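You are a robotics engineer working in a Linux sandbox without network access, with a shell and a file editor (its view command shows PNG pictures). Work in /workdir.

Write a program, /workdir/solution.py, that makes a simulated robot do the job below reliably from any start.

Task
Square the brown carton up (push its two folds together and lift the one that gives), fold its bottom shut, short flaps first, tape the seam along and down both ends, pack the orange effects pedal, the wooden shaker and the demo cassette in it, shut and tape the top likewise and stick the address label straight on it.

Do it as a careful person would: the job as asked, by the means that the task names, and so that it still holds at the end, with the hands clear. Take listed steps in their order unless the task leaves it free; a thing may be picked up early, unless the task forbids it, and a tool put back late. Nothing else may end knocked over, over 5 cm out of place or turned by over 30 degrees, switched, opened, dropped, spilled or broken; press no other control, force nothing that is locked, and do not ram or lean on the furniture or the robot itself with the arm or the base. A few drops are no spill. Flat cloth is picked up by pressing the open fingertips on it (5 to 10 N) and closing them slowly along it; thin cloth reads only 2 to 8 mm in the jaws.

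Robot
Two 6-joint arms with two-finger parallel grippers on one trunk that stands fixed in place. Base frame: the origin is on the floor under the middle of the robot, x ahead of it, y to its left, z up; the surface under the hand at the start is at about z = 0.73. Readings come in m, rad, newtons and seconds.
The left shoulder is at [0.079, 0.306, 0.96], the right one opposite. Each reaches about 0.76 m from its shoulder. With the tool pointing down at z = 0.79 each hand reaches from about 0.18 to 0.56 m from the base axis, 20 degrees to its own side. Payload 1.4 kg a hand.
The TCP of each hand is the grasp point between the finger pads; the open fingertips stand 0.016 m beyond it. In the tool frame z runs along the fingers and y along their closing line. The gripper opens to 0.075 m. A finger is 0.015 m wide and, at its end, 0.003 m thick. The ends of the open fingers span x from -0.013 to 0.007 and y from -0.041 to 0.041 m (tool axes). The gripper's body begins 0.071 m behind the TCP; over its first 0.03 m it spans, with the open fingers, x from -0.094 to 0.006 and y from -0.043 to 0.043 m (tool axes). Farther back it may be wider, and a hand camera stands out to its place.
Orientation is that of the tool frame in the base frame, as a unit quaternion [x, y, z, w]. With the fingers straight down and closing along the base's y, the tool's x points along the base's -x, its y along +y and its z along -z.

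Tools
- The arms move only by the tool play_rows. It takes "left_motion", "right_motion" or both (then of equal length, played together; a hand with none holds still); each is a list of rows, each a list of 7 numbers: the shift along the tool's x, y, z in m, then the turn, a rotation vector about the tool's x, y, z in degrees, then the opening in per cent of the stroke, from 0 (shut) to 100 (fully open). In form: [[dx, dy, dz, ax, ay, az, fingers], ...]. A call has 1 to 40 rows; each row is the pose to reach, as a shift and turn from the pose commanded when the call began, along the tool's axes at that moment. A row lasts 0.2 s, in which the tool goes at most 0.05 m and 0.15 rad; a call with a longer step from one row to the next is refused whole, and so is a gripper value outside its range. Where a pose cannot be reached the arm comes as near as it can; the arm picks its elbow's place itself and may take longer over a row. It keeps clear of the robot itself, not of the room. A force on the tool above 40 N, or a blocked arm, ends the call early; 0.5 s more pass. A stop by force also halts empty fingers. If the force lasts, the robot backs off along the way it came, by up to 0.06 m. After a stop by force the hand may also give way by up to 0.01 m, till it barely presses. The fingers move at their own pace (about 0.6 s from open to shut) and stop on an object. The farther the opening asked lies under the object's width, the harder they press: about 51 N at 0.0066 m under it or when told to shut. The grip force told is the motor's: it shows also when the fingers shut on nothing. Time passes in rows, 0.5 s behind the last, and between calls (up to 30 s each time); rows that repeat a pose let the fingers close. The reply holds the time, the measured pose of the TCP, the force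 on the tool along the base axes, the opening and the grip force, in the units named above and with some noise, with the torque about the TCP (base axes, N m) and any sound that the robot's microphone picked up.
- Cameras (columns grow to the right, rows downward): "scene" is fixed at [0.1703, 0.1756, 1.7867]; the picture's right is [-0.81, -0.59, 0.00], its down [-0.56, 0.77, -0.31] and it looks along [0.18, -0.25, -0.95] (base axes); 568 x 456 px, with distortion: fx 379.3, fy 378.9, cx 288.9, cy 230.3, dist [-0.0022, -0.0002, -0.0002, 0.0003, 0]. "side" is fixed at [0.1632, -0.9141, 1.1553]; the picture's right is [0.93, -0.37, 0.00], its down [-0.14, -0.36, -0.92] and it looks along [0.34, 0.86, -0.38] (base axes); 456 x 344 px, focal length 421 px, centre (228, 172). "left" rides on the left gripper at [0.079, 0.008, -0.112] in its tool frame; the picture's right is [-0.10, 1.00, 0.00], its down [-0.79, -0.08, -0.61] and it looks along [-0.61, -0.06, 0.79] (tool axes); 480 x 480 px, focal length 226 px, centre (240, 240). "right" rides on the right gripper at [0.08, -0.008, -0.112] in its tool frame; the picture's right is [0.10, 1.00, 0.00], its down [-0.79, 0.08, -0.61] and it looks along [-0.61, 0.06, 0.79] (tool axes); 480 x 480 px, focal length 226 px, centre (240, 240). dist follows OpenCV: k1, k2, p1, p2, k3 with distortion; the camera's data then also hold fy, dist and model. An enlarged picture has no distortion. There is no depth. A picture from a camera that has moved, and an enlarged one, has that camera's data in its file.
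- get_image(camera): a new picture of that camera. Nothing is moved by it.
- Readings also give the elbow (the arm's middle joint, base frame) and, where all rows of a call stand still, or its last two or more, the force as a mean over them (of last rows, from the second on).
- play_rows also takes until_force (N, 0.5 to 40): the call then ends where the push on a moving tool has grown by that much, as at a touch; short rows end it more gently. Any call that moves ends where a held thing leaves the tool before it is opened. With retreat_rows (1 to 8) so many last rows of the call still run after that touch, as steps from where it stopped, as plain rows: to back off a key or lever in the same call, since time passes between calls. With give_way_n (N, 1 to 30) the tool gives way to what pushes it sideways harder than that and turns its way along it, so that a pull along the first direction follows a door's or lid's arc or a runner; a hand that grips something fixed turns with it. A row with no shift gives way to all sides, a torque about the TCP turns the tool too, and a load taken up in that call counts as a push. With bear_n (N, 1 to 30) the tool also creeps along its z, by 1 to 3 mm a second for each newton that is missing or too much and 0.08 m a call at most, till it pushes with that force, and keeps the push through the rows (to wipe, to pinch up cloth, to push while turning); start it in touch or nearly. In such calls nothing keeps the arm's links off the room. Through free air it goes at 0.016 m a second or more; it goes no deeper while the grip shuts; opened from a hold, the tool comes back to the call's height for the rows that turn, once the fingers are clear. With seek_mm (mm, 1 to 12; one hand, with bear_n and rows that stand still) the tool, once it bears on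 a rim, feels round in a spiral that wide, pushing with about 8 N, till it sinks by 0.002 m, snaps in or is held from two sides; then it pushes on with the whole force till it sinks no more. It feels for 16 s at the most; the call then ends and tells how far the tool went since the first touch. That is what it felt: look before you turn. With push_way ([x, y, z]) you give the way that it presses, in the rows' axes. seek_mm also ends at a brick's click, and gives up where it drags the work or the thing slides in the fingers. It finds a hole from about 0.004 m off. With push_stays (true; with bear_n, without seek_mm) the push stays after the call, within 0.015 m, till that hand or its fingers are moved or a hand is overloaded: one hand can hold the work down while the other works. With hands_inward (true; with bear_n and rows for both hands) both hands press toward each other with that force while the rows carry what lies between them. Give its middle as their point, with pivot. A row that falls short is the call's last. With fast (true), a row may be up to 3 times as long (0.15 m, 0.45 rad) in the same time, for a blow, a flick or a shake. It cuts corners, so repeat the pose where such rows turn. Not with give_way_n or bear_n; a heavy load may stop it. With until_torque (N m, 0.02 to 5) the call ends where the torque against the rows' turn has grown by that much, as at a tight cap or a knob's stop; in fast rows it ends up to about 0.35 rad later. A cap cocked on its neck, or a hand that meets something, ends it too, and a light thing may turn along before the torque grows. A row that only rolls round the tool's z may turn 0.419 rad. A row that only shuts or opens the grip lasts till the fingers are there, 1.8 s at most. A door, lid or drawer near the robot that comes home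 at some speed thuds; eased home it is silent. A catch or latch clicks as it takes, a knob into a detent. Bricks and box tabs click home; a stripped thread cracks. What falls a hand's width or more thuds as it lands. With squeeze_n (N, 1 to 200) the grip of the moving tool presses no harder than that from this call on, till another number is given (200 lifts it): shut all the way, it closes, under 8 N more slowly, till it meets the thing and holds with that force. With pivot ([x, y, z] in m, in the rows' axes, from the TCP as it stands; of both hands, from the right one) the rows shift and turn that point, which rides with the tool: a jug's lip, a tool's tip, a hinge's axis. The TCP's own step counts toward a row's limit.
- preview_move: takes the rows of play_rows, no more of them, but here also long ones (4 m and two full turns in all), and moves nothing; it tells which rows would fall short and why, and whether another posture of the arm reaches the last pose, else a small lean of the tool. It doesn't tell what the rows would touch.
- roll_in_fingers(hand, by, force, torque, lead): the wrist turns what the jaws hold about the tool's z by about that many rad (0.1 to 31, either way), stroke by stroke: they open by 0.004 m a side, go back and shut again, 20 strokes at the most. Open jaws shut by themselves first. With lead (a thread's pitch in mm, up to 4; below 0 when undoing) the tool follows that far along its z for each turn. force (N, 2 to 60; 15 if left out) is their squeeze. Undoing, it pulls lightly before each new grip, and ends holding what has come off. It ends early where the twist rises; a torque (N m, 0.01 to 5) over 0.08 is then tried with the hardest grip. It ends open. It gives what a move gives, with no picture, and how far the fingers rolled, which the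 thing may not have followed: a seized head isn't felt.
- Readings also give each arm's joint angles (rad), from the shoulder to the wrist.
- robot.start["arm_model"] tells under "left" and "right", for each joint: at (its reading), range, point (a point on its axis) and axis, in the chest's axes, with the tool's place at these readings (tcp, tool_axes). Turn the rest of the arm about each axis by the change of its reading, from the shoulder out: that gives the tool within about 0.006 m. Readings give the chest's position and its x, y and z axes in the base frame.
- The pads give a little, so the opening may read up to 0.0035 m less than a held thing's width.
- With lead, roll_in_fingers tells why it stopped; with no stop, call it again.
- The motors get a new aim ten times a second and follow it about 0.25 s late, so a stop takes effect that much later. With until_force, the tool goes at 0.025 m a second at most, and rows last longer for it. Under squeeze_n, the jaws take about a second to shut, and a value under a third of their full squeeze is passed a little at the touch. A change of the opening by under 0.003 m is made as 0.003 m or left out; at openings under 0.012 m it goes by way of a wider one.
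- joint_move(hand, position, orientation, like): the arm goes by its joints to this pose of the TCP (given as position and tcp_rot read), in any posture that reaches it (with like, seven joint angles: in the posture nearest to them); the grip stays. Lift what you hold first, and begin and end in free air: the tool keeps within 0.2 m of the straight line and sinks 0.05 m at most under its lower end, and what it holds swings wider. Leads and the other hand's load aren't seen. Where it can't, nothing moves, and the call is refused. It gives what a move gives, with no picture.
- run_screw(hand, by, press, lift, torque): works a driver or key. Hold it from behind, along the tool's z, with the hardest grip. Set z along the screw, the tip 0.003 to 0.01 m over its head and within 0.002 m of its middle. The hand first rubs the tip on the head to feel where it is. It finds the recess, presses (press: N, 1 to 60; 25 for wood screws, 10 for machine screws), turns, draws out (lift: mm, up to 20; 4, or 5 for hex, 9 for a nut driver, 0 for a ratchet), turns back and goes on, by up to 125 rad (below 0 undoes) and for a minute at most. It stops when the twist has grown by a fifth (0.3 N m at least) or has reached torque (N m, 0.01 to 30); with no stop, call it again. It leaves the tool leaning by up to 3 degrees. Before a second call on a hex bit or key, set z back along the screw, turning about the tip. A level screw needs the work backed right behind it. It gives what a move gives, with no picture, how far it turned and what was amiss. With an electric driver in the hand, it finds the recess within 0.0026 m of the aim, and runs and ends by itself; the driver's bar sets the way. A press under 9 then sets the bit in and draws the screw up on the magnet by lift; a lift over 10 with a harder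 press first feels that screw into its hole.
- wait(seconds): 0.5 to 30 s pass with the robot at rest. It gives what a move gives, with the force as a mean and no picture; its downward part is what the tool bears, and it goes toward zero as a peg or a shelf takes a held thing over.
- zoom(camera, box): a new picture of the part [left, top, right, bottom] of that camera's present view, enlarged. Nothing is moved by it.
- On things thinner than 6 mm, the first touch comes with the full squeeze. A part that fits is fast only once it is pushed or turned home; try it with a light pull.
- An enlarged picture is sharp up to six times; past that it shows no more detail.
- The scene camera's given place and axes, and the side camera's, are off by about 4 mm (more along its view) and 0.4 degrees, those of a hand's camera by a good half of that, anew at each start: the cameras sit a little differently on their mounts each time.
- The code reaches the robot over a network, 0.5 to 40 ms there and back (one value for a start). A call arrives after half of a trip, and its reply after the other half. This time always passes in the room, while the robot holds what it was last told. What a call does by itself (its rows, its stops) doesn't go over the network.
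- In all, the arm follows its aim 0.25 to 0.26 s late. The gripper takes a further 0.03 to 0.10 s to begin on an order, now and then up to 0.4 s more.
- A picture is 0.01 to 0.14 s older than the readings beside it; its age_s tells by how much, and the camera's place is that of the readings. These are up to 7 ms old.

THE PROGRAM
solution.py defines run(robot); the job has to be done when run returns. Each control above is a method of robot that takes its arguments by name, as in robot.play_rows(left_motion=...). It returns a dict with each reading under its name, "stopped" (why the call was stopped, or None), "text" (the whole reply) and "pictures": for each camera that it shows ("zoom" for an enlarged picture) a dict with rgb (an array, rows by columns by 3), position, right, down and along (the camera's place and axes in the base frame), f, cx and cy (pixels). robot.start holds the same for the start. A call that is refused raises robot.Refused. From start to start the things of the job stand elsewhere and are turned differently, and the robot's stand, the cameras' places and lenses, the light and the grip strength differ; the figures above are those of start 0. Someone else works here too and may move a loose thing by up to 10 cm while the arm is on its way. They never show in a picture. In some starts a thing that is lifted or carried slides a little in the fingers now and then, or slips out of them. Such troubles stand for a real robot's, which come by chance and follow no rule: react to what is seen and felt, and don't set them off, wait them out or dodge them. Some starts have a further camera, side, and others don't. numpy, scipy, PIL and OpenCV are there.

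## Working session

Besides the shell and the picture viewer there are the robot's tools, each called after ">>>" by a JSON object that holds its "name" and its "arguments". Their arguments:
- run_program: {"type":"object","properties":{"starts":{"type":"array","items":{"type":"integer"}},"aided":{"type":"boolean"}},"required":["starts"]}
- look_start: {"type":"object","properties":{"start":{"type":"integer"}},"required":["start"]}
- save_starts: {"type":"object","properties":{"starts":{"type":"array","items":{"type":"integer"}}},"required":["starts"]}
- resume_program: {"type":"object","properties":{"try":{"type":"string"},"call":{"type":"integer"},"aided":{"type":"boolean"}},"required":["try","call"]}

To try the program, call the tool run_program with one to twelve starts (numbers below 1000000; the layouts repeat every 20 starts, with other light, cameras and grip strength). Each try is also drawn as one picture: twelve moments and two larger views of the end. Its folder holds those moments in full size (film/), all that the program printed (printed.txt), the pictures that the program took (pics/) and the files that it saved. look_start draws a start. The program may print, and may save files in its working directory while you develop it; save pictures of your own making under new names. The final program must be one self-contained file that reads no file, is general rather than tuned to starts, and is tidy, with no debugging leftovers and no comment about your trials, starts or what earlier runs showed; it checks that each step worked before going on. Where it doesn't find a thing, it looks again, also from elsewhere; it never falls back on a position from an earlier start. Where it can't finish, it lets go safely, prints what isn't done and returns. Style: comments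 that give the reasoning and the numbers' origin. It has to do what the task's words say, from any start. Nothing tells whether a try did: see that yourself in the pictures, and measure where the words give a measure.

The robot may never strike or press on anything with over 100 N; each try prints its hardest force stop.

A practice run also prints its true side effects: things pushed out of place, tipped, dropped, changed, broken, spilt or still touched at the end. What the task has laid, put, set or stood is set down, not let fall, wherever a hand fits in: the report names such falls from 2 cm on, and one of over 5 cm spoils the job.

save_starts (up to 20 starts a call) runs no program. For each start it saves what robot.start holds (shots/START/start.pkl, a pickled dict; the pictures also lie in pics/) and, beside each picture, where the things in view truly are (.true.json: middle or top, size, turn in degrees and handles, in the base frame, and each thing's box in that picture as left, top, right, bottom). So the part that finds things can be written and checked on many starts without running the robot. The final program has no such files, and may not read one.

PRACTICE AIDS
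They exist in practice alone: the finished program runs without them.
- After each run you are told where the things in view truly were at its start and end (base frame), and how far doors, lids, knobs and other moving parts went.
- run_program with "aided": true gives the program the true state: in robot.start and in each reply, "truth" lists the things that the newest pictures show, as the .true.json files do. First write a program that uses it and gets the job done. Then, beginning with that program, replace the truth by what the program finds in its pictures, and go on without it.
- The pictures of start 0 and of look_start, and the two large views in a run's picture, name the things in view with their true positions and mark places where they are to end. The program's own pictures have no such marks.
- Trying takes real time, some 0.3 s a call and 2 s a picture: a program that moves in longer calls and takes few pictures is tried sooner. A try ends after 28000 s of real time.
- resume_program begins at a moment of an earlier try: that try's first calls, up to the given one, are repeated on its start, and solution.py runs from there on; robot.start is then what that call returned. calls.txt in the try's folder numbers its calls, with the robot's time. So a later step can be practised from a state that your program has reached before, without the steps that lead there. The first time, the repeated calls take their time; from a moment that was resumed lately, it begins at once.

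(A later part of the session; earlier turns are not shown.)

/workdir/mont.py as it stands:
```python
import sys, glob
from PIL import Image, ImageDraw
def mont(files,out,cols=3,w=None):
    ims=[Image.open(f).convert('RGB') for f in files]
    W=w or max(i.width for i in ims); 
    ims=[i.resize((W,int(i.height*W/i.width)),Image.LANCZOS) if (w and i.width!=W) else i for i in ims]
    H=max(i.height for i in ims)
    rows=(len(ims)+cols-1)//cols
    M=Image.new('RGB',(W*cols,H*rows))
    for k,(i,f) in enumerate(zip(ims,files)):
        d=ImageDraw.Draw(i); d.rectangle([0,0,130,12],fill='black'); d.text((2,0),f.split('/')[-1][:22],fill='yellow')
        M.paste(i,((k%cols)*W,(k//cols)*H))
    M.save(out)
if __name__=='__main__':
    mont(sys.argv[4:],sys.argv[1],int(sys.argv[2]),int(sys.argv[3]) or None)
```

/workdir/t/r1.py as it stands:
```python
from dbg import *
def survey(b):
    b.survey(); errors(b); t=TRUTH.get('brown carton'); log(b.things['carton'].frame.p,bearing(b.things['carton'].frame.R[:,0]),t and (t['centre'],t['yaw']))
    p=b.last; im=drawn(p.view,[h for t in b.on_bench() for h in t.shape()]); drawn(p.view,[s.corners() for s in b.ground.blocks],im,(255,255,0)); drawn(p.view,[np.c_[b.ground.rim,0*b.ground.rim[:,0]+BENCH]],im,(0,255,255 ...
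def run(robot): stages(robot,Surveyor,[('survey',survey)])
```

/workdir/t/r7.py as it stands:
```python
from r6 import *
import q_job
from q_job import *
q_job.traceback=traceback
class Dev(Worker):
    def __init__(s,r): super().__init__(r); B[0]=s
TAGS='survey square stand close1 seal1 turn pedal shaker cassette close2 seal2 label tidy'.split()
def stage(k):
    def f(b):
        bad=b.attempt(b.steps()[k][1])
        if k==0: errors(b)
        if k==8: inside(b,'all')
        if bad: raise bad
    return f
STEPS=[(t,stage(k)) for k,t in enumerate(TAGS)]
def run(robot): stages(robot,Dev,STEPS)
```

View /workdir/v/a.png

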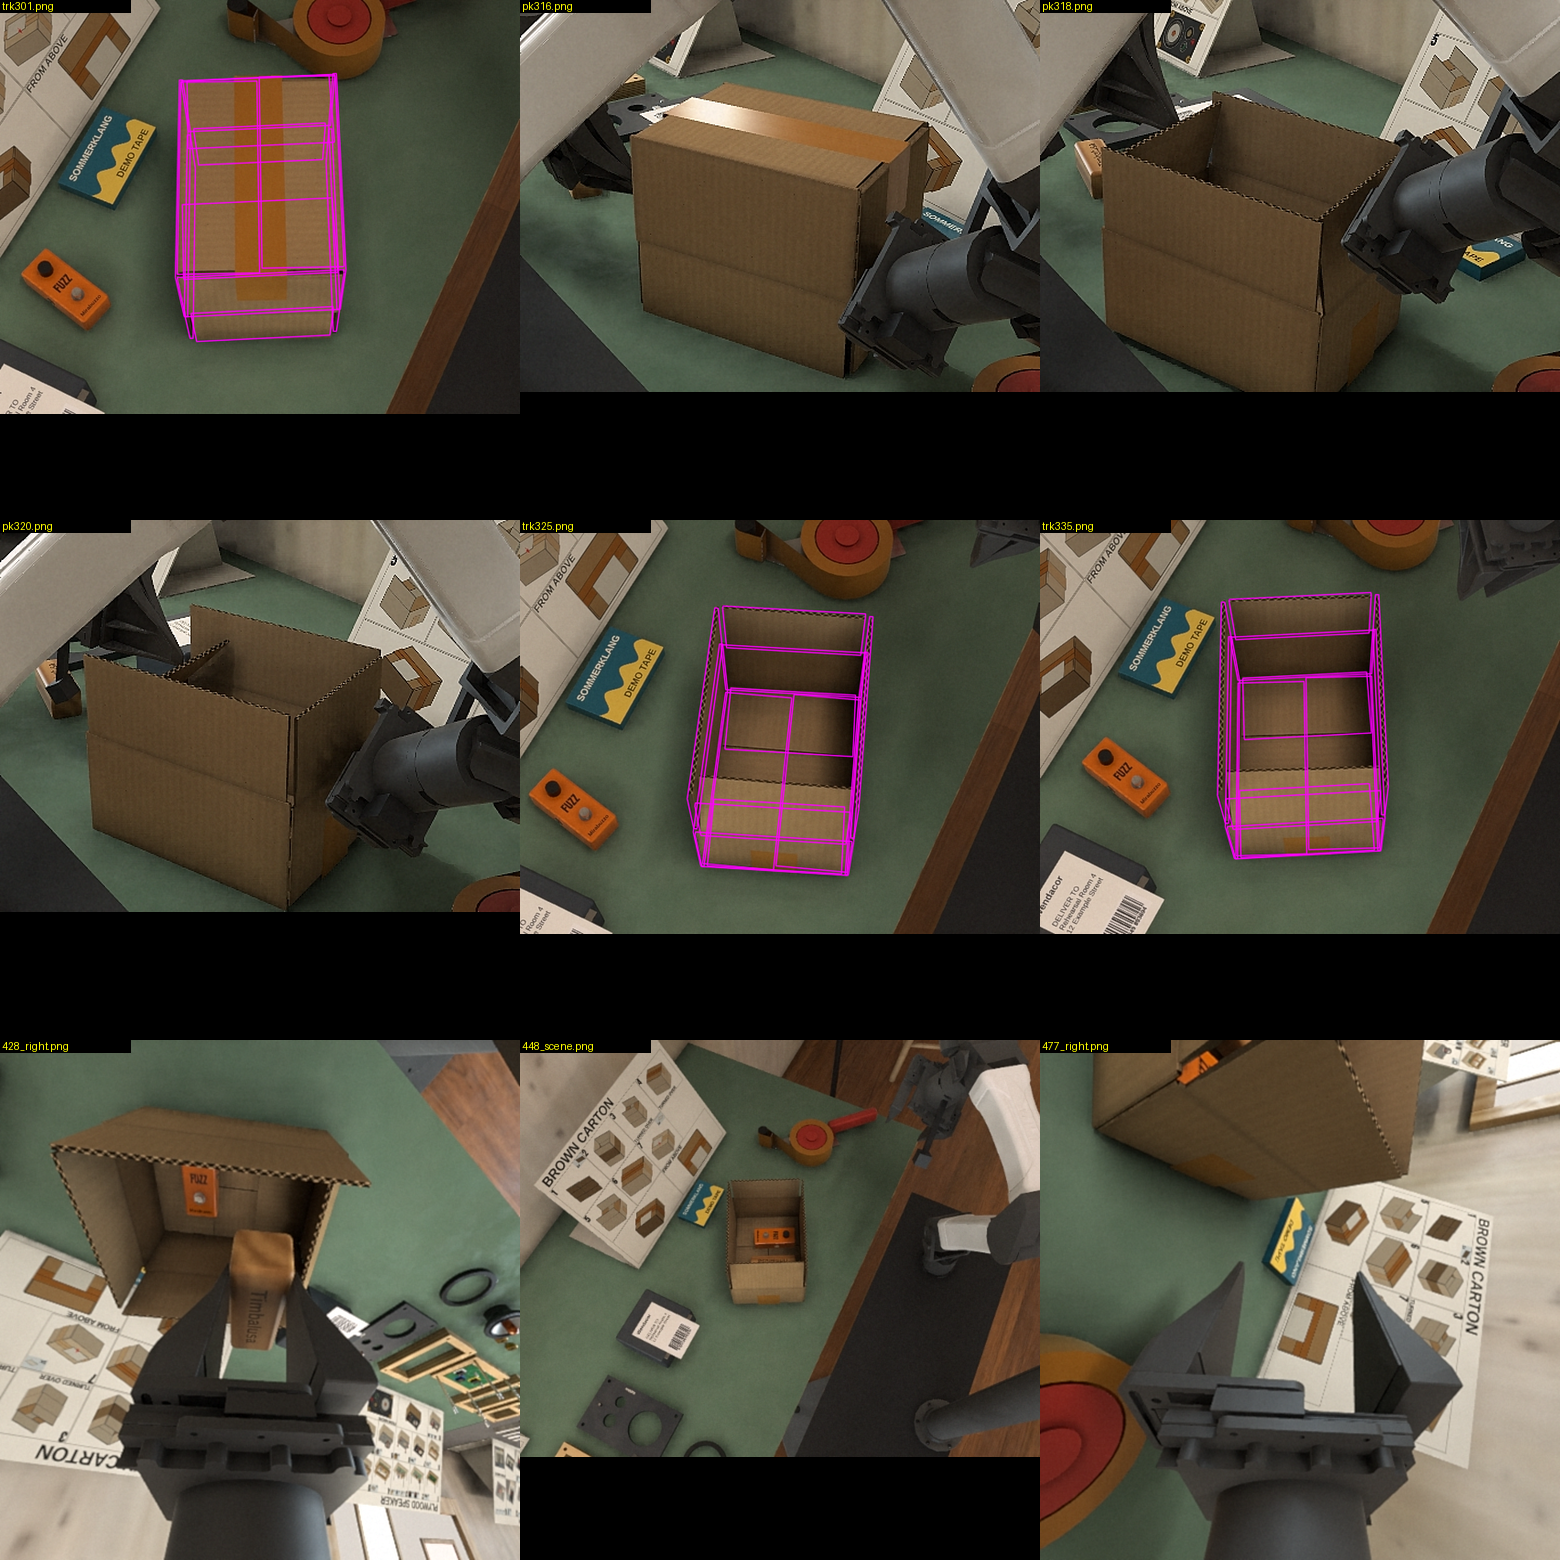

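```bash
cd /workdir; cat src/n_turn.py src/k_open.py
```

```text
from m_tape import *

# The carton's height with the one end shut, and then with both.
FIRST_TOP, SECOND_TOP = FLAP + 2 * RIM + CARD / 2, 2 * RIM + CARD
# Held between two fingertips under its centre of gravity and a little in front of it, the carton swings over when lifted,
# and hangs 40 to 65 degrees short of upright. Their way from there (ahead, up, the left hand's roll): up, rolling to help
# it on; down till its edge is on the bench; and ahead, round that edge.
SWING = ((0, 0, 20), (0, 0.02, 20), (0, 0.045, 15), (-0.005, 0.065, 5), (-0.01, 0.065, -20),
         (-0.015, 0.04, -20), (0.005, 0.042, -20), (0.025, 0.038, -20), (0.035, 0.02, -20), (0.04, -0.004, -20))
PIVOT = vec(0, -0.026, 0.089)
SWING_ROOM = span((-0.108, 0.108), (-0.165, 0.105), (0.02, 0.27))
SLAB = span((-0.108, 0.108), (-0.2, 0.115), (-0.05, 0.3))  # between the planes of its end walls: no place for the arms then


class Turner(Taper):
    """Chooses where the carton is worked on, brings it there and turns it over."""

    def work_room(self, frames, tops):
        """The stations that matter most for the choice of a work place, and the balls swept there."""
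        stations, swept = [], [placed(self.footprint().balls(0.02), frames)]
        for top in tops:
            own, balls = self.strip_room(frames, top)
            stations += own + [("left", holding(frames, top + rise, 45), 0.06, []) for rise in (0, 0.06)]
            swept.append(balls)
        if FIRST_TOP in tops:
            swept.append(placed(SWING_ROOM.balls(0.02), frames))
        return stations, np.concatenate(swept, -2)

    @staticmethod
    def footprint():
        return upright(2 * LONG + CARD, 2 * SHORT + 0.02, FIRST_TOP)

    def work_places(self, tops, frames=None):
        """Frames for the standing carton, the best first, and their worth for closing it at these heights."""
        frames = frames or flat_pose(*grid(np.arange(0.38, 0.53, 0.02), np.arange(-0.32, -0.07, 0.02), np.arange(-70, -45, 4)))
        worth, ease = self.judge(*self.work_room(frames, tops))
        worth += 15 * np.minimum(self.ground.depth(frames(self.footprint().corners()[::2] * 0.8)).min(-1), 0)
        # Of equally good places, those in the middle of what the arms can do leave the most room for error.
        worth -= 2 * np.linalg.norm(frames.p[:, :2] - (0.45, -0.2), axis=1) + np.abs(bearing(frames.R[..., 0]) + 57) / 100
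        order = np.argsort(-worth)[:300]
        frames, worth, ease = frames[order], worth[order], ease[order]
        styles = np.array([(0.06, -45, 65, -60), (0.06, -45, 65, -30), (0.03, -45, 65, -60), (0.085, -45, 65, -45), (0.085, -30, 65, -30)], float).T
        more = [self.anchors(frames, top, styles)[1].max(0) for top in tops]
        if FIRST_TOP in tops:
            more.append(self.swing_ease(frames) + 0.1)
        worth += comfort(np.min([ease] + more, 0)) - comfort(ease)
        order = np.argsort(-worth)[:24]
        log("places", np.round(place_of(frames[order[0]]), 3), np.round(worth[order[[0, -1]]], 2))  #D
        return frames[order], worth[order]

    def reserve(self, tops):
        """Keep the best work place free of loose things from now on."""
        frames = self.work_places(tops)[0][:1]
        stations, swept = self.work_room(frames, tops)
        self.zone = [self.room_for(stations, 0, swept)]
        self.site = [upright(2 * LONG + 0.03, 2 * SHORT + 0.03, FIRST_TOP).within(frames[0])]

    def bring_to_work(self, tops):
        """Slide the carton back if it has strayed to where the gun can't follow it."""
        for _ in range(3):
            here = self.work_places(tops, Pose.stack([self.carton.frame]))[1][0]
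            frames, worth = self.work_places(tops)
            if here > min(worth[0] - 0.35, 0.9):
                return
            self.drag(frames, worth)

    def turn_over(self):
        """Turn the carton from its open end onto the taped one."""
        carton = self.carton
        for pivot in PIVOT - np.outer((0, 0.004, 0.01, 0.018), (0, 1, 0)):
            if not carton.sealed:
                self.swing(pivot)
                self.track("lying")
            self.stand((SECOND_TOP,))
            # The two ends have the same outline; only the tape tells them apart.
            if np.linalg.norm(np.median(self.seam_contrast(), 0) - self.tape_look) > 0.6 * np.linalg.norm(self.tape_look):
                self.reserve((SECOND_TOP,))
                return self.bring_to_work((SECOND_TOP,))
            carton.reshape(sealed=False, flaps=np.full(4, 90.0))
        raise Failed("the carton does not turn over")

    def stand(self, tops):
        for _ in range(3):
            if self.carton.stance == "lying":
                self.stand_up(*self.work_places(tops))
        if self.carton.stance == "lying":
            raise Failed("the carton does not stand up")

    @staticmethod
    def swinging(hand, frame, axes, k, gap=0.0, pivot=PIVOT):
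        """A hand with its fingertips at an end wall, at stage k of the swing; its axes are given in the carton's frame."""
        ahead, up, roll = SWING[k]
        return frame * tipped(pivot + vec(SIDE[hand] * (LONG + CARD / 2 + gap), ahead, up), axes @ turn(UP, roll * (hand == "left")))

    def swing_stations(self, hand, frame, axes):
        return [(hand, self.swinging(hand, frame, axes, k, gap), 0.0, []) for k, gap in ((0, 0.03), (0, 0), (4, 0), (-1, 0.02))]

    def swing_ease(self, frames):
        """For each frame: the ease of the right hand, which has to reach round the carton to turn it over."""
        arm, eases = self.arm["right"], []
        for style in vec((135, 50, 45), (135, 60, -165), (120, 70, 165), (135, 40, -150)):
            stations = self.swing_stations("right", frames, leaning(*style))
            links = arm_balls(arm, arm.solve(stations[1][1])[0], np.zeros((0, 4)))
            links[..., :3] = (links[..., :3] - frames.p[:, None]) @ frames.R
            eases.append(np.minimum(self.rate(stations, self.fixed()), clearance(links, [SLAB]) / 0.025))
        return np.max(eases, 0)

    def swing(self, pivot):
        carton = self.carton
        frame, u = carton.frame, carton.frame.R[:, 0]
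        axes = {}
        for h in HANDS:
            some = turn(vec(0, 1, 0), SIDE[h] * 90) @ orientations(60)
            axes[h] = some[self.styles_for(lambda _, i: [(*station[:3], [SLAB.within(frame)]) for station in self.swing_stations(h, frame, some[i])],
                                           1, 0.5 * np.abs(some[:, 0, 2]))]
        self.arrange([station for h in HANDS for station in self.swing_stations(h, frame, axes[h])], 0.0,
                     placed(SWING_ROOM.balls(0.02), frame)[None])
        log("swing", [np.round(axes[h][0, :, 2], 2) for h in HANDS])  #D

        def tool(hand, k, gap=0.0):
            return self.swinging(hand, frame, axes[hand][0], k, gap, pivot)

        def squeezing(hand, k, force=6.5):
            """Enough to bear the carton's 1 N, and too little to keep it from swinging."""
            return self.pressing(hand, tool(hand, k), -SIDE[hand] * force * u + 0.5 * UP)

        for h in HANDS:
            self.reach(h, tool(h, 1, 0.03), 0.0)
        self.move({h: [tool(h, 0, 0.012), squeezing(h, 0, 2), squeezing(h, 0)] for h in HANDS}, speed=0.04, hold=2)
        peek(self, "swing " + " ".join(f"{np.round(1000 * frame.inv()(self.tip(h)))} {np.round(self.force(h) @ frame.R)}" for h in HANDS))  #D
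        self.move({h: [squeezing(h, k) for k in range(1, 5)] for h in HANDS}, speed=0.04, spin=20, hold=4)
        peek(self, "hangs")  #D
        self.move({h: [squeezing(h, k) for k in range(5, len(SWING))] for h in HANDS}, speed=0.03, hold=2)
        peek(self, "down")  #D
        self.move({h: [tool(h, -1), tool(h, -2, 0.03)] for h in HANDS}, speed=0.05)
        carton.frame = frame * Pose((0, 2 * pivot[1] + SWING[-1][0], 0))
        carton.reshape(sealed=True, flaps=np.zeros(4), folded=0)
        for h in HANDS:
            self.park(h, self.obstacles(), np.vstack(carton.shape()))
from j_handle import *

OVERFOLD = 137  # the corners give up to 135 degrees, and from there spring back to about 85
# Ways to pinch the upper flap of the lying carton: the camera's side, the tool's lean along the flap, its place on it.
LIFTS = np.array(grid((-1, 1), (-35, -18, 0, 18, 35), (-0.03, 0.0)))
LIFT_BITE = 0.024


def lifting(edge, frame, style, lean, back=0.0):
    """The tool, leaning forward in a frame, with a flap's edge between its pads; `edge` is the pose of that one's middle."""
    camera, sway, along = style
    axes = frame.R @ turn(vec(1, 0, 0), lean) @ turn(vec(0, 1, 0), sway) @ aim(-UP, xyz(camera, 0, 0))
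    return tipped(edge.p + edge.R[..., 0] * along[..., None], axes) * Pose((LIFT_BITE - back) * UP)


class Opener(Handler):
    """Squares the carton up and stands it on end."""

    def square(self):
        """Open the flat carton to a tube; a harder squeeze is tried if it stays flat."""
        for squeeze in (16, 16, 20, 20, 24, 24):
            self.track("flat", "lying")
            if self.carton.stance != "flat":
                return
            self.spread(squeeze)
        raise Failed("the carton does not open")

    def spread(self, squeeze):
        """Push the two folds together, lift the right one and swing it over, unless the carton stays flat."""
        carton = self.carton
        # A plan: where along the folds (on the walls: a fingertip would wedge in the slots between the flaps), and how far
        # the tube is slid and turned before it is swung over, so that its left wall has room and its mouth can be reached.
        at, slide, ahead, twist = grid((-0.022, 0.004, 0.03), (0.0, 0.03, 0.06, 0.09), (-0.04, 0.0, 0.04, 0.08), (-12, 0, 12, 24))
        home, away, u = carton.frame, carton.frame * Pose(xyz(slide, ahead, 0), turn(UP, twist)), carton.frame.R[:, 0]

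        # A hand's style: its lean outward (1 is 45 degrees), its lean forward, and its camera's side.
        def pusher(frame, at, style, out=0.0, up=0.0):
            return frame * by_tip(xyz(-0.108 - out, at, up), xyz(style[0], style[1], -1), xyz(0, style[2], 0))

        def lifter(frame, at, style, angle, out=0.0, up=0.0):
            slope = style[0] + (0.7 - style[0]) * min(angle / 60, 1)
            return frame * by_tip(xyz(0.105 + out + 0.15 * cos(angle), at, up + 0.15 * sin(angle)),
                                  xyz(-slope, style[1], -1), xyz(0, style[2], 0))

        def stations(hand, k, style):
            if hand == "left":
                poses = [pusher(home, at[k], style, 0.005, up) for up in (0.003, 0.04)] + [pusher(away[k], at[k], style, 0, 0.01)]
            else:
                poses = [lifter(home, at[k], style, 0, 0.015, 0.004)] + [lifter(away[k], at[k], style, a) for a in (90, OVERFOLD)]
            return [(hand, pose, 0.006, []) for pose in poses]

        styles = np.array(grid((1.0, 0.7, 0.4), (-0.5, -0.1, 0.3, 0.6, 0.9, 1.3), (-1, 1)))
        fancy = -(1 - styles[0]) - 0.3 * np.abs(styles[1] - 0.45) - 0.15 * (styles[2] > 0)
        flat_enough = {"left": 0, "right": -9 * (styles[0] < 0.7)}  # the right fingers have to get under their fold
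        chosen = {h: self.styles_for(lambda k, i: stations(h, k, styles[:, i]), len(at), fancy + flat_enough[h]) for h in HANDS}
        lying = copy.copy(carton)
        lying.stance = "lying"
        tube = np.vstack([panel.balls(0.012) for shear in (100, OVERFOLD) for panel in lying.panels(shear)[::4]]
                         + [panel.balls(0.012) for panel in lying.panels(80)[1::4]])
        mouth = away * Pose((0.01, -RIM - FLAP, 2 * SHORT))
        liftable = np.max([self.rate([("right", lifting(mouth, away, style, 45, back), 0.04, []) for back in (0, 0.04)], self.fixed())
                           for style in LIFTS.T], 0)
        k = self.arrange([station for h in HANDS for station in stations(h, slice(None), styles[:, chosen[h]])],
                         fancy[chosen["left"]] + fancy[chosen["right"]] - 5 * np.abs(at - 0.004) - 1.5 * np.hypot(slide, ahead) - np.abs(twist) / 80
                         + 1.5 * np.minimum(liftable, 0.6) + 15 * np.minimum(self.ground.depth(away.p) - 0.09, 0), placed(tube, away))
        log("spread", at[k], styles[:, chosen["left"][k]], styles[:, chosen["right"][k]], slide[k], ahead[k], twist[k])  #D
        away = away[k]

        def left(frame, *offsets):
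            return pusher(frame, at[k], styles[:, chosen["left"][k]], *offsets)

        def right(frame, *offsets):
            return lifter(frame, at[k], styles[:, chosen["right"][k]], *offsets)

        def touch_down(hand, pose, outward):
            """Land beside a fold, and close to it: a leaning fingertip that is slid along the bench digs in."""
            for _ in range(3):
                self.settle(hand, pose.moved(0.014 * UP))
                height = self.land(hand, pose)
                if height < 0.004:
                    break
                pose = pose.moved(0.006 * outward)
            log("landed", hand, round(height, 4), np.round(home.inv()(self.tip(hand)), 3))  #D
            return height

        # The right fingers stand 6 mm apart: the lower is a skid, the upper seats in the groove between the layers.
        self.reach("left", left(home, 0.003, 0.04), 0.0)
        self.reach("right", right(home, 0, 0.01, 0.04), 0.006)
        if not self.confirm("right", carton):
            return
        low = 0.003 + touch_down("left", left(home, 0.003, 0.003), -u)
        skid = 0.004 + touch_down("right", right(home, 0, 0.01, 0.004), u)

        def push(force, angle, pose, down=0.0, frame=home, rise=0.0):
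            way = frame.R @ (cos(0.42 * angle), 0, sin(0.42 * angle))  # from the one fingertip to the other
            hold_down = 0.0 if rise else 0.5 + 0.2 * force
            self.move({"left": self.pressing("left", left(frame, 0, low + rise), frame.R @ (force, 0, -hold_down)),
                       "right": self.pressing("right", pose.moved(rise * UP), -force * way - down * UP)},
                      speed=0.04, spin=15, hold=2)
            log(now(self), "push", force, angle, np.round(home.inv()(self.tip("left")), 3), np.round(home.inv()(self.tip("right")), 3))  #D
            return np.linalg.norm(self.tip("left") - self.tip("right"))

        push(4, 0, right(home, 0, 0.003, skid), 0.5)
        flat = push(10, 0, right(home, 0, 0.003, skid), 1)
        push(squeeze - 3, 0, right(home, 0, 0.003, skid + 0.008), -0.5)
        for angle, share in ((8, 1), (15, 1), (25, 0.8), (40, 0.6)):
            apart = push(share * squeeze, angle, right(home, angle, 0, skid - 0.003))
        peek(self, "40") #D
        # Open to 40 degrees, the folds are 21 mm nearer. Else it has only been tilted, or a finger has slid over its fold.
        if not 0.01 < flat - apart < 0.035 or self.tip("left")[2] > BENCH + 0.015:
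            push(5, 20, right(home, 20, 0, skid))
            push(0, 0, right(home, 0, 0.003, skid + 0.005))
            self.glide({"left": left(home, 0.03, 0.05), "right": right(home, 0, 0.03, 0.05)})
            return
        for angle, force in ((60, 6), (80, 4.5), (92, 4)):
            push(force, angle, right(home, angle, 0, skid - 0.003))
        if slide[k] or ahead[k] or twist[k]:
            for frame in (home, away):
                push(4, 92, right(frame, 92), 0, frame, 0.006)
        push(2.5, 102, right(away, 102), 5, away)
        peek(self, "104") #D

        def swing(angle, down, sideways=0.0):
            self.move({"right": self.pressing("right", right(away, angle, 0.002, 0.003), away.R @ (-sideways, 0, -down))}, speed=0.04, hold=2)
            log(now(self), "push", down, angle, np.round(away.inv()(self.tip("right")), 3), np.round(self.force("right") @ home.R, 1))  #D

        # Past the upright and pressed down at its top edge, the tube stays put without the left hand.
        swing(106, 7, 1.5)
        carton.frame = away
        carton.reshape(stance="lying", shear=OVERFOLD)
        self.glide({"left": [left(away, 0.017, 0.02), left(away, 0.06, 0.1)]})
        self.park("left", self.obstacles(carton), carton.solid()[0].corners())
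        for angle, down in ((115, 7), (127, 5), (OVERFOLD, 5)):
            swing(angle, down, 0.3)
        peek(self, "over") #D
        for angle, down in ((120, 1), (105, 0), (88, 0)):
            swing(angle, down)
        self.move({"right": self.cmd["right"].moved(away.R @ (0.05, 0, 0.05))}, speed=0.05)
        carton.reshape(shear=85)

    def stand_up(self, goals, liking):
        """Pinch the upper flap of the lying carton and lift, so that it swings up; set it down at one of `goals`."""
        carton = self.carton
        length, height = carton.depth() + RIM + FLAP, 2 * SHORT * sin(carton.shear) + CARD
        # The carton swings about the far edge of its lower wall, which slides on the bench from `start` to `end`.
        start = carton.frame * Pose((0, carton.depth(), 0))
        edge = Pose((2 * SHORT * cos(carton.shear), -length, height - CARD / 2))  # of the upper flap, from there
        shell = np.vstack([block.balls(0.015) for block in carton.blocks]) - (0, carton.depth(), 0, 0)
        # A plan: the goal, the pinch, and how far short of upright the carton is let go (from 31 short it rocks onto its end).
        goal, style, short = grid(np.arange(len(goals.p)), np.arange(LIFTS.shape[1]), (0, 7, 14))
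        end, style = (goals * Pose((-SHORT * cos(carton.shear), -height / 2, 0)))[goal], LIFTS[:, style]

        def sliding(share):
            return flat_pose(*(start.p + share * (end.p - start.p))[:, :2].T,
                             place_of(start)[2] + share * wrap(bearing(end.R[..., 0]) - place_of(start)[2]))

        def tilted(tilt, share):
            return sliding(share) * Pose(R=turn(vec(1, 0, 0), -tilt))

        def pinch(tilt, share, lean, back=0.0):
            return lifting(tilted(tilt, share) * edge, sliding(share), style, lean, back)

        stages = [(10, 0.08, 45), (20, 0.2, 45), (32, 0.35, 45), (45, 0.54, 45), (60, 0.75, 30), (74, 0.9, 16), (90 - short, 1, short)]
        poses = [pinch(0, 0, 45, 0.04), pinch(0, 0, 45)] + [pinch(*stage) for stage in stages]
        poses += [pinch(90, 1, short), pinch(90, 1, short, 0.04)]
        one_each = np.unique(goal, return_index=True)[1]
        swept = np.concatenate([placed(shell, tilted(*stage[:2])[one_each]) for stage in stages[1::2] + [(90, 1)]], 1)
        k = self.arrange([("right", pose, 0.04, []) for pose in poses[:2] + poses[4::2]],
                         liking[goal] - (style[1] / 50) ** 2 - 5 * np.abs(style[2]) - short / 70, swept, goal)
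        log("stand", place_of(goals[goal[k]]), style[:, k], short[k])  #D
        poses = [pose[k] for pose in poses]
        # Coming at a slant, the upper finger takes the flap's face while the lower one passes under its edge.
        raised = LIFT_BITE / 2 * start.R @ (0, cos(45), sin(45))
        self.reach("right", poses[0].moved(raised), LIFT_BITE + 0.016)
        self.settle("right", poses[1].moved(raised))
        self.move({"right": [0.0]}, hold=6, squeeze_n=10)
        self.move({"right": poses[2:6]}, speed=0.08, spin=25)
        self.move({"right": poses[6:-2]}, speed=0.08, spin=25, squeeze_n=200, hold=1)
        self.move({"right": [0.03] * 3 + poses[-2:]}, speed=0.06)
        carton.frame = goals[goal[k]]
        carton.reshape(stance="standing")
        self.track("lying")
```

```bash
cd /workdir; sed -n '3,42p' runs/097_start9/log.txt | cut -c1-150 | grep -v "push"; grep -n "^fold\|^drag\|^shift" runs/097_start9/log.txt | head -12; cd runs/097_start9; python3 ../../mont.py ../../v/a.png 4 390 trk067.png pk098.png trk104.png trk115.png trk140.png trk189.png trk221.png pk258.png
```

```text
places [  0.4   -0.24 -62.  ] [0.97 0.2 ]
[66 t=91] track 0.99 [  0.376  -0.186 -89.878] 88 [0. 0. 0. 0.] | true th=2  [0.375, -0.185, 0.732] -90 0 
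arrange 52 0.44 1.15 [1.0, 1.0, 1.0, 1.0, 1.0, 0.75]
spread -0.022 [ 1.   0.6 -1. ] [ 1.   0.9 -1. ] 0.09 0.0 -12
confirm carton 0.69 [ 0.   2.2 -0.1]
landed left -0.0013 [-0.11  -0.02   0.002]
landed right -0.001 [ 0.265 -0.022  0.003]
[84 t=142] peek 40 th=44  [0.376, -0.186, 0.732] -90 0
[91 t=156] peek 104 th=111  [0.367, -0.28, 0.733] -101 1
[98 t=170] peek over th=135  [0.38, -0.269, 0.732] -100 0
[103 t=180] track 1.0 [  0.379  -0.277 -99.726] 90 [0. 0. 0. 0.] | true th=89  [0.378, -0.274, 0.732] -100 0 err [ 1. -3. -0.] 0.3
MARK square call 104 t=182 real 108
places [  0.4   -0.24 -62.  ] [0.97 0.2 ]
arrange 34 0.67 1.34 [0.75, 0.72, 1.0, 1.0, 1.0, 0.67]
stand [  0.4   -0.24 -62.  ] [  1. -35.   0.] 7
[114 t=219] track 0.89 [  0.4    -0.231 -69.276] 95 [0. 0. 0. 0.] | true th=86  [0.325, -0.252, 0.856] -69 90 err [  5. -12.   1.] -0.3
[117 t=225] track 0.96 [  0.399  -0.23  -69.106] 84 [0. 0. 0. 0.] | true th=86  [0.325, -0.252, 0.856] -69 90 err [-0.  2.  1.] -0.1
[118 t=225] track 0.96 [  0.399  -0.23  -68.964] 85 [0. 0. 0. 0.] | true th=86  [0.325, -0.252, 0.856] -69 90 err [0. 1. 1.] 0.0
MARK stand call 119 t=229 real 45
arrange 26 0.4 1.12 [1.0, 0.77, 0.47, 0.47, 0.86, 0.4]
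43:fold 1 right [-1.   20.   -0.01]
57:fold 0 right [  1.    -10.      0.025]
76:fold 2 left [-1.   50.   -0.08]
89:fold 3 right [ 1.   10.   -0.08]
109:drag [  0.3795  -0.2356 -76.0778] [  0.4   -0.24 -62.  ] 31
115:shift tape gun right 3.97 [ 0.4253 -0.5698  9.3365] [ 0.42 -0.56 45.  ]
171:drag [  0.3791  -0.2321 -69.6366] [  0.4  -0.2 -62. ] 4
176:shift effects pedal right 1.93 [  0.5638  -0.0964 167.5428] [ 0.54 -0.38 75.  ]
192:shift cassette right 1.86 [ 0.5647 -0.2606 93.0181] [ 0.56 -0.34 75.  ]
194:shift cassette right 2.7 [ 0.5793 -0.2728 87.6287] [ 0.56 -0.34 75.  ]
196:shift cassette right 2.75 [ 0.5821 -0.2729 92.1033] [ 0.56 -0.36 75.  ]
218:shift cassette right 1.55 [ 0.5981 -0.2707 91.9013] [ 0.56 -0.36 75.  ]
```

View /workdir/v/a.png

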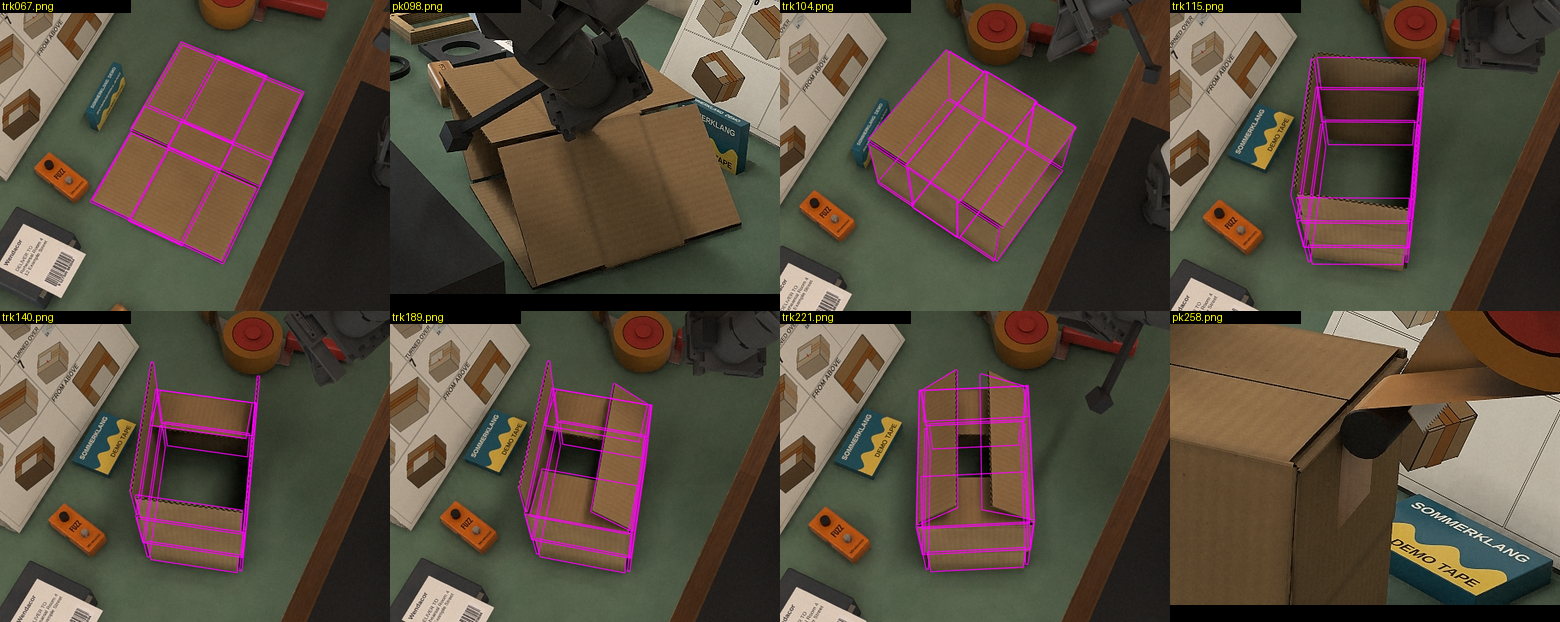

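```bash
cd /workdir; cat t/r8.py; cat t/r2.py | head -90; grep -n "def log\|def stages" -A22 t/r1.py t/dev.py 2>/dev/null | head -120
```

```text
from r7 import *
def run(robot): stages(robot,Dev,STEPS[:1])
from dbg import *
from k_open import *
import g_things
_tr=Carton.track
def tr(self,picture,ignore):
    if self is not B[0].carton: return _tr(self,picture,ignore)
    m=_tr(self,picture,ignore); b=B[0]
    log(now(b),'track',round(m,2),np.round(place_of(self.frame),3),round(self.shear),np.round(self.flaps),'| true',carton_truth(b),terr(b))
    k=f'trk{b.robot._n+OFF[0]:03d}'; keep(k,(picture.view,b.tints['scene'],picture.hidden,ignore,copy.copy(self),b.state.get('truth'))); save(k,drawn(picture.view,self.shape()))
    return m
def terr(b):
    t=[t for t in b.state.get('truth') or [] if t['name']=='brown carton']
    if not t or b.carton.stance=='flat': return ''
    d=min((b.carton.parts([k])[0].frame.p-t[0]['centre'] for k in (2,3)),key=np.linalg.norm)
    return f"err {np.round(d*1000)} {wrap(bearing(b.carton.frame.R[:,0])-t[0]['yaw'],180):.1f}"
Carton.track=tr
B=[None]
class Dev(Opener):
    def __init__(s,r): super().__init__(r); B[0]=s
def survey(b): b.survey(); errors(b)
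def stand(b):
    x=min(0.44,b.carton.frame.p[0]+0.03); b.stand_up(flat_pose(x,-0.2,-80))
def run(robot): stages(robot,Dev,[('survey',survey),('square',Opener.square),('stand',stand)])
```

```bash
cd /workdir; cat src/m_tape.py
```

```text
from l_fold import *

ROLLER, ROLLER_RADIUS = vec(0.1415, -0.05, 0.029), 0.012  # the roller's middle, in the gun's frame
END = LONG + CARD / 2 + ROLLER_RADIUS  # from the carton's middle to that of a roller on an end wall
LEG = 0.062  # how far down the ends the roller goes; the tape stops about 15 mm short of that
STICK = 6.0  # N on the roller: the tape sticks where it is rolled on with about 4, and the joints' friction takes up to 2
ANCHOR = 13.0  # N on the carton's top keep it from sliding under that, at a friction of 0.3 both above and below
SIDE = {"left": -1, "right": 1}


def strip(top):
    """The roller's place along the seam and over the top, and the gun's pitch, at the turning points of a strip.

    The tape wraps the roller on one side only, so the gun has to pitch forward as it goes round the carton. On a high
    carton it pitches further, which keeps its handle under the left arm. At 39 degrees its blade meets the last wall.
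    """
    return ((-END - 0.02, -0.055, -10), (-END, 0.012, -10), (0.04, 0.012, 25),
            (END, 0.012, np.interp(top, (0.105, 0.179), (62, 78))), (END, -LEG, 50), (END, -LEG, 33), (END + 0.03, -LEG, 45))


def gun_at(frame, top, along, up, pitch):
    """The gun's frame with its roller over the seam, which it follows from right to left."""
    return frame * Pose((-along, 0, top + up), aim(vec(0, -1, 0), vec(sin(pitch), 0, -cos(pitch)))) * Pose(-ROLLER)


def leaning(azimuth, lean, roll):
    """Tool axes that lean from straight down toward an azimuth; at roll 0 the camera is underneath."""
    return aim(heading(azimuth) * sin(lean)[..., None] - UP * cos(lean)[..., None], -UP) @ turn(UP, roll)


def holding(frame, top, lean, yaw=0.0):
    """The open left hand with one fingertip on each long flap."""
    return frame * tipped(xyz(-0.03, 0, top), leaning(yaw + 0 * lean, lean, 0))


def least_gap(some, others):
    """The gap between two sets of balls, for each of a stack of them."""
    if len(some) > 40:
        return in_parts(least_gap, some, others, size=40)
    a, b = some[..., :3], others[..., :3]
    square = dot(a, a)[..., None] + dot(b, b)[..., None, :] - 2 * a @ b.swapaxes(-1, -2)
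    return (np.sqrt(np.abs(square)) - some[..., 3, None] - others[..., None, :, 3]).min((-1, -2))


def tape_contrast(picture, middles, across):
    """How much redder and how much lighter a strip is at these points than beside it; 1 is the least that tape shows.

    Tape goes 0.7 of the step from card's colour to its roll's (0.2 in deep shade), or shines where it mirrors a lamp.
    Bare card differs by under 0.05 in both. Places that the robot hides are left out.
    """
    pixels = picture.view.pixel((middles[:, None] + np.outer((-0.012, 0.012, -0.042, 0.042), across)).reshape(-1, 3))
    tint, light = log_colour(picture.view.rgb)
    step = vec(*TINTS["tape"]) - TINTS["card"]
    images = (tint @ step / (step @ step) / 0.12, light / 0.12)
    contrast = np.column_stack([sample(image, pixels).reshape(-1, 4) @ vec(1, 1, -1, -1) / 2 for image in images])
    log("tape", np.round(contrast.T, 1).tolist())  #D
    return contrast[sample(picture.hidden * 1.0, pixels).reshape(-1, 4).max(1) == 0]


class Taper(Folder):
    """Tapes the seam with the tape gun."""

    tape_look = None  # the contrast of the taped seam in the scene camera

    def strip_room(self, frames, top):
        """The right hand's stations for a strip, and the balls that the gun goes through."""
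        guns = [gun_at(frames, top, *point) for point in strip(top)]
        balls = np.vstack([block.balls(0.025) for block in self.things["tape gun"].blocks])
        return ([("right", gun * gun_grasp(), 0.024, []) for gun in guns], np.concatenate([placed(balls, gun) for gun in guns], -2))

    def last_turn(self, frames, top):
        """The gun's frames on its way round the left end, and the right hand's commands for them."""
        guns = [gun_at(frames, top, *point) for point in strip(top)[3:6]]
        return guns, [self.arm["right"].pushing(gun * gun_grasp(), (GUN_WEIGHT * UP, gun(GUN_MIDDLE)), (force, gun(ROLLER)))
                      for gun, force in zip(guns, (-STICK * UP, STICK * frames.R[..., 0], STICK * frames.R[..., 0]))]

    def anchors(self, frames, top, styles):
        """For each style and frame: the left hand pressing on the far flap, past the gun at the left end; and its ease."""
        left, (guns, commands) = self.arm["left"], self.last_turn(frames, top)
        balls = np.vstack([block.balls(0.02) for block in self.things["tape gun"].blocks])
        swept = np.concatenate([placed(balls, gun) for gun in guns], -2)
        passing = np.concatenate([self.guard("right", command) for command in commands], -2)
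        lid = span((-LONG, LONG), (-SHORT, SHORT), (0, top))
        poses, eases = [], []
        for along, *angles in zip(*styles):
            tool = tipped(vec(-along, 0.04, top), leaning(*angles))
            pose = frames * tool
            room = np.minimum(least_gap(arm_balls(left, left.solve(pose)[0], hand_balls(0.0))[:, 16:], swept),
                              least_gap(self.guard("left", self.pressing("left", pose, -ANCHOR * UP)), passing) - 0.005)
            poses.append(pose)
            # Pressed down near its corner, the carton would swing round that.
            eases.append(np.minimum(self.ease("left", pose, self.fixed(), (), 0.0), room / 0.03) - 10 * max(along - 0.06, 0)
                         - (clearance(placed(hand_balls(0.0)[8:], tool), [lid]) < 0.001))
        return Pose.stack(poses), np.array(eases)

    def anchor(self, top):
        """Pin the carton down with the left hand and pull against the roller's push, where the robot lets the gun go by."""
        frame = self.carton.frame
        styles = grid((0.03, 0.045, 0.06, 0.075, 0.09), np.arange(-60, -14, 15), (55, 65), np.arange(-90, 1, 30))
        poses, eases = self.anchors(Pose.stack([frame]), top, styles)
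        for k in np.argsort(-eases[:, 0])[[0, 1, 2, 4, 7, 11, 16, 22]]:
            pose = poses[k, 0]
            command = self.pressing("left", pose, -ANCHOR * UP - 2.5 * frame.R[:, 0])
            log("anchor", np.round(eases[k], 2), np.array(styles)[:, k])  #D
            self.travel("left", pose.moved(0.025 * UP), self.obstacles())
            if self.allowed({"left": [command] * 4, "right": [self.cmd["right"]] + self.last_turn(frame, top)[1]}):
                return self.move({"left": [pose, command]}, speed=0.08, hold=1)
        self.park("left", self.obstacles())

    def seal(self):
        """Tape the seam, and once more if there are bare places."""
        strips = 0
        while not (self.carton.flaps.min() == 90 and self.taped()):
            strips += 1
            if strips > 3:
                raise Failed("the tape does not cover the seam")
            try:
                self.tape()
            except Slipped:
                self.lift_off("left")
                self.lost("right")
            self.track()

    def seam_contrast(self):
        seam = self.carton.frame(xyz(np.linspace(-0.097, 0.097, 17), 0, self.carton.top()))
        across = self.carton.frame.R[:, 1]
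        sides = np.vstack([seam + 0.045 * across, seam - 0.045 * across])
        self.clear_view(sides, self.obstacles())
        return tape_contrast(self.look("scene", sides), seam, across)

    def taped(self):
        """Whether there is tape on the whole seam, and 40 mm down both ends."""
        frame, seam = self.carton.frame, self.seam_contrast()
        self.tape_look, shown = np.median(seam, 0), list(seam)
        for hand, side in SIDE.items():
            leg = frame(xyz(side * (LONG + CARD / 2), 0, self.carton.top() - vec(0.034, 0.04, 0.046)))
            self.face(hand, leg.mean(0), side * frame.R[:, 0])
            # An end may lie in deep shade, where a third of the contrast has to do; the mean takes the grain out.
            contrast = tape_contrast(self.look(hand), leg, frame.R[:, 1])
            shown += [3 * contrast.mean(0)] if len(contrast) else []
            self.park(hand, self.obstacles(), np.vstack(self.carton.shape()))
        return all(np.abs(contrast).max() > 1 for contrast in shown)

    def tape(self):
        carton = self.carton
        top = carton.top()
        stations, swept = self.strip_room(Pose.stack([carton.frame]), top)
        self.arrange(stations, 0.0, swept)
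        self.park("left", self.obstacles())
        self.fetch(self.things["tape gun"], uses(self.things["tape gun"]))
        rest, tool = self.last_seen, self.held["right"][1]
        self.travel("right", self.bearing_load("right", gun_at(carton.frame, top, -END - 0.04, 0, -10) * tool), self.obstacles(), 0.15)
        self.check_hold("right")
        self.hold_shut(top)
        self.first_end(top)
        # The tape keeps the flaps shut from here on, and the roller's own pressure keeps the carton in its place.
        carton.reshape(flaps=np.full(4, 90.0), colours=("card", "tape"))
        self.lift_off("left", -0.5 * carton.frame.R[:, 0])
        self.move({"left": [0.0]})
        self.park("left", self.obstacles() + [Cloud("gun", swept[0])])
        self.second_end(top)
        self.lift_off("left")
        self.park("left", self.obstacles(), np.vstack(carton.shape()))
        self.put("right", rest)

    def lift_off(self, hand, aside=0.0):
        now = self.pose(hand)
        self.move({hand: [now, now.moved(0.04 * (UP + aside))]}, speed=0.07)

    def hold_shut(self, top):
        """Press both long flaps down with the left hand, which also keeps the carton from sliding under the roller.

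        Each flap takes 6.5 N near its edge. The less the hand leans, the harder it can press.
        """
        carton = self.carton
        lean, yaw = grid(np.arange(20, 66, 5), np.arange(-30, 31, 10))
        poses = holding(carton.frame, top, lean, yaw)
        ease = self.rate([("left", poses.moved(rise * UP), 0.06, [carton.body()]) for rise in (0, 0.08)], self.obstacles(carton)[1:])
        pose = poses[int((np.minimum(3 * ease, 1) - np.abs(yaw) / 100 - lean / 50).argmax())]
        log("holder", round(ease.max(), 2), np.round(pose.R[:, 2] @ carton.frame.R, 2))  #D
        push = 0.2 * carton.frame.R[:, 0] - UP
        self.reach("left", pose.moved(0.08 * UP), 0.06)
        self.move({"left": [pose.moved(0.045 * UP), self.pressing("left", pose.moved(0.02 * UP), 8 * push), 0.04]}, speed=0.06, hold=2)
        log("flaps hold it up", np.round(1000 * (self.tip("left")[2] - BENCH - top)), np.round(carton.flaps))  #D
        lag = LAG
        for _ in range(5):
            # A hand that the flaps still hold up lags by that much more; one that is taken for blocked stops pressing.
            high = max(self.tip("left")[2] - BENCH - top, 0)
            if self.move({"left": self.pressing("left", pose.moved(high * UP), 16 * push, lag)}, speed=0.04, hold=2):
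                lag -= 0.008
            elif high < 0.005:
                break
        if not -0.015 < self.tip("left")[2] - BENCH - top < 0.012:
            self.lift_off("left")
            raise Failed("the flaps can't be held shut")
        peek(self, f"held {carton.frame.inv()(self.tip('left'))} {self.force('left')}")  #D

    def roller(self, top):
        """Where the roller is: along the seam, and over the top."""
        x, _, z = self.carton.frame.inv()((self.pose("right") * self.held["right"][1].inv())(ROLLER))
        return -x, z - top

    def roll(self, top, along, up, pitch, forward=0.0, down=0.0, hold=1):
        """Bring the roller to a place and have it push there with these forces; returns where it has got to."""
        frame, tool = self.carton.frame, self.held["right"][1]
        gun = gun_at(frame, top, along, up, pitch)
        command = self.bearing_load("right", gun * tool, (-forward * frame.R[:, 0] - down * UP, gun(ROLLER)))
        self.move({"right": command}, speed=0.04, spin=15, hold=hold)
        self.check_hold("right")
        log(now(self), "roll", np.round([along * 1000, up * 1000, pitch, forward, down]), np.round(1000 * frame.inv()((self.pose("right") * tool.inv())(ROLLER)) * (-1, 1, 1) - (0, 0, 1000 * top)), np.round((self.force("right") + 4.3 * UP) @ frame.R))  #D
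        return self.roller(top)

    def first_end(self, top):
        """Roll the tape up the right end and onto the top."""
        self.roll(top, *strip(top)[0])
        # Where the roller meets the wall tells where the carton is, as the gun lies in the hand.
        wall = -END
        self.carton.frame *= Pose((wall - self.roll(top, wall + 0.002, -LEG, -10, 2.5, hold=2)[0], 0, 0))
        slid = 0.0
        for up in (-LEG, 0):
            # The wall and the arm give 3 mm; more than that is the carton sliding on.
            more = max(self.roll(top, wall, up, -10, STICK)[0] - wall - 0.006, 0)
            self.carton.frame, slid = self.carton.frame * Pose((-more, 0, 0)), slid + more
        peek(self, "leg", self.carton.frame(LONG, 0, top - 0.03), 0.09)  #D
        # Under pressure the roller would snap over the edge and run on loose, so it is set down anew just behind it.
        self.roll(top, wall, 0.004, -10, 0, hold=0)
        for along in wall + vec(0.02, 0.025, 0.03):
            self.roll(top, along - 0.008, 0.024, -10, hold=0)
            self.roll(top, along, 0.018, -10, hold=0)
            level = self.roll(top, along, ROLLER_RADIUS, -10, 0.1, STICK + 1)[1]
            if level > 0.003:
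                break
        else:
            level = ROLLER_RADIUS  # with the tape stuck on, the only way out is to go on and cut it
        self.roll(top, max(-0.04 - slid, along), level, -8, 0.6, STICK + 1, hold=2)
        peek(self, "first end", self.carton.frame(LONG, 0, top - 0.03), 0.09)  #D

    def second_end(self, top):
        """Roll on along the seam and down the left end, and cut the tape."""
        level, steep, u = self.roller(top)[1], strip(top)[3][2], self.carton.frame.R[:, 0]
        for along, pitch in ((0.02, 15), (0.05, 35), (0.07, 55), (0.085, steep)):
            along, level = self.roll(top, along, level, pitch, 0.6, STICK + 1, hold=2)
        peek(self, "top")  #D
        self.anchor(top)
        peek(self, f"anchor {self.carton.frame.inv()(self.tip('left'))} {self.force('left')}")  #D
        for along in np.arange(along + 0.006, END + 0.015, 0.006):
            wall, up = self.roll(top, along, level, steep, 0.6, STICK if along < LONG else 4)
            if up < level - 0.008:
                break
        wall = max(wall, END - 0.006)
        level -= ROLLER_RADIUS
        wall = self.roll(top, wall, level - 0.009, steep, -1.5)[0]
        for down, pitch in ((0.009, steep), (0.035, (steep + 50) / 2), (LEG, 50)):
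            self.roll(top, wall, level - down, pitch, -STICK, 0.6)
        peek(self, f"second end {self.carton.frame.inv()(self.tip('left'))} {self.force('left')}")  #D
        wall, up = self.roller(top)
        for pitch in (42, 33):
            self.roll(top, wall, up, pitch, -3, hold=2)
        self.roll(top, wall + 0.035, up, 45)
        peek(self, "cut")  #D
```

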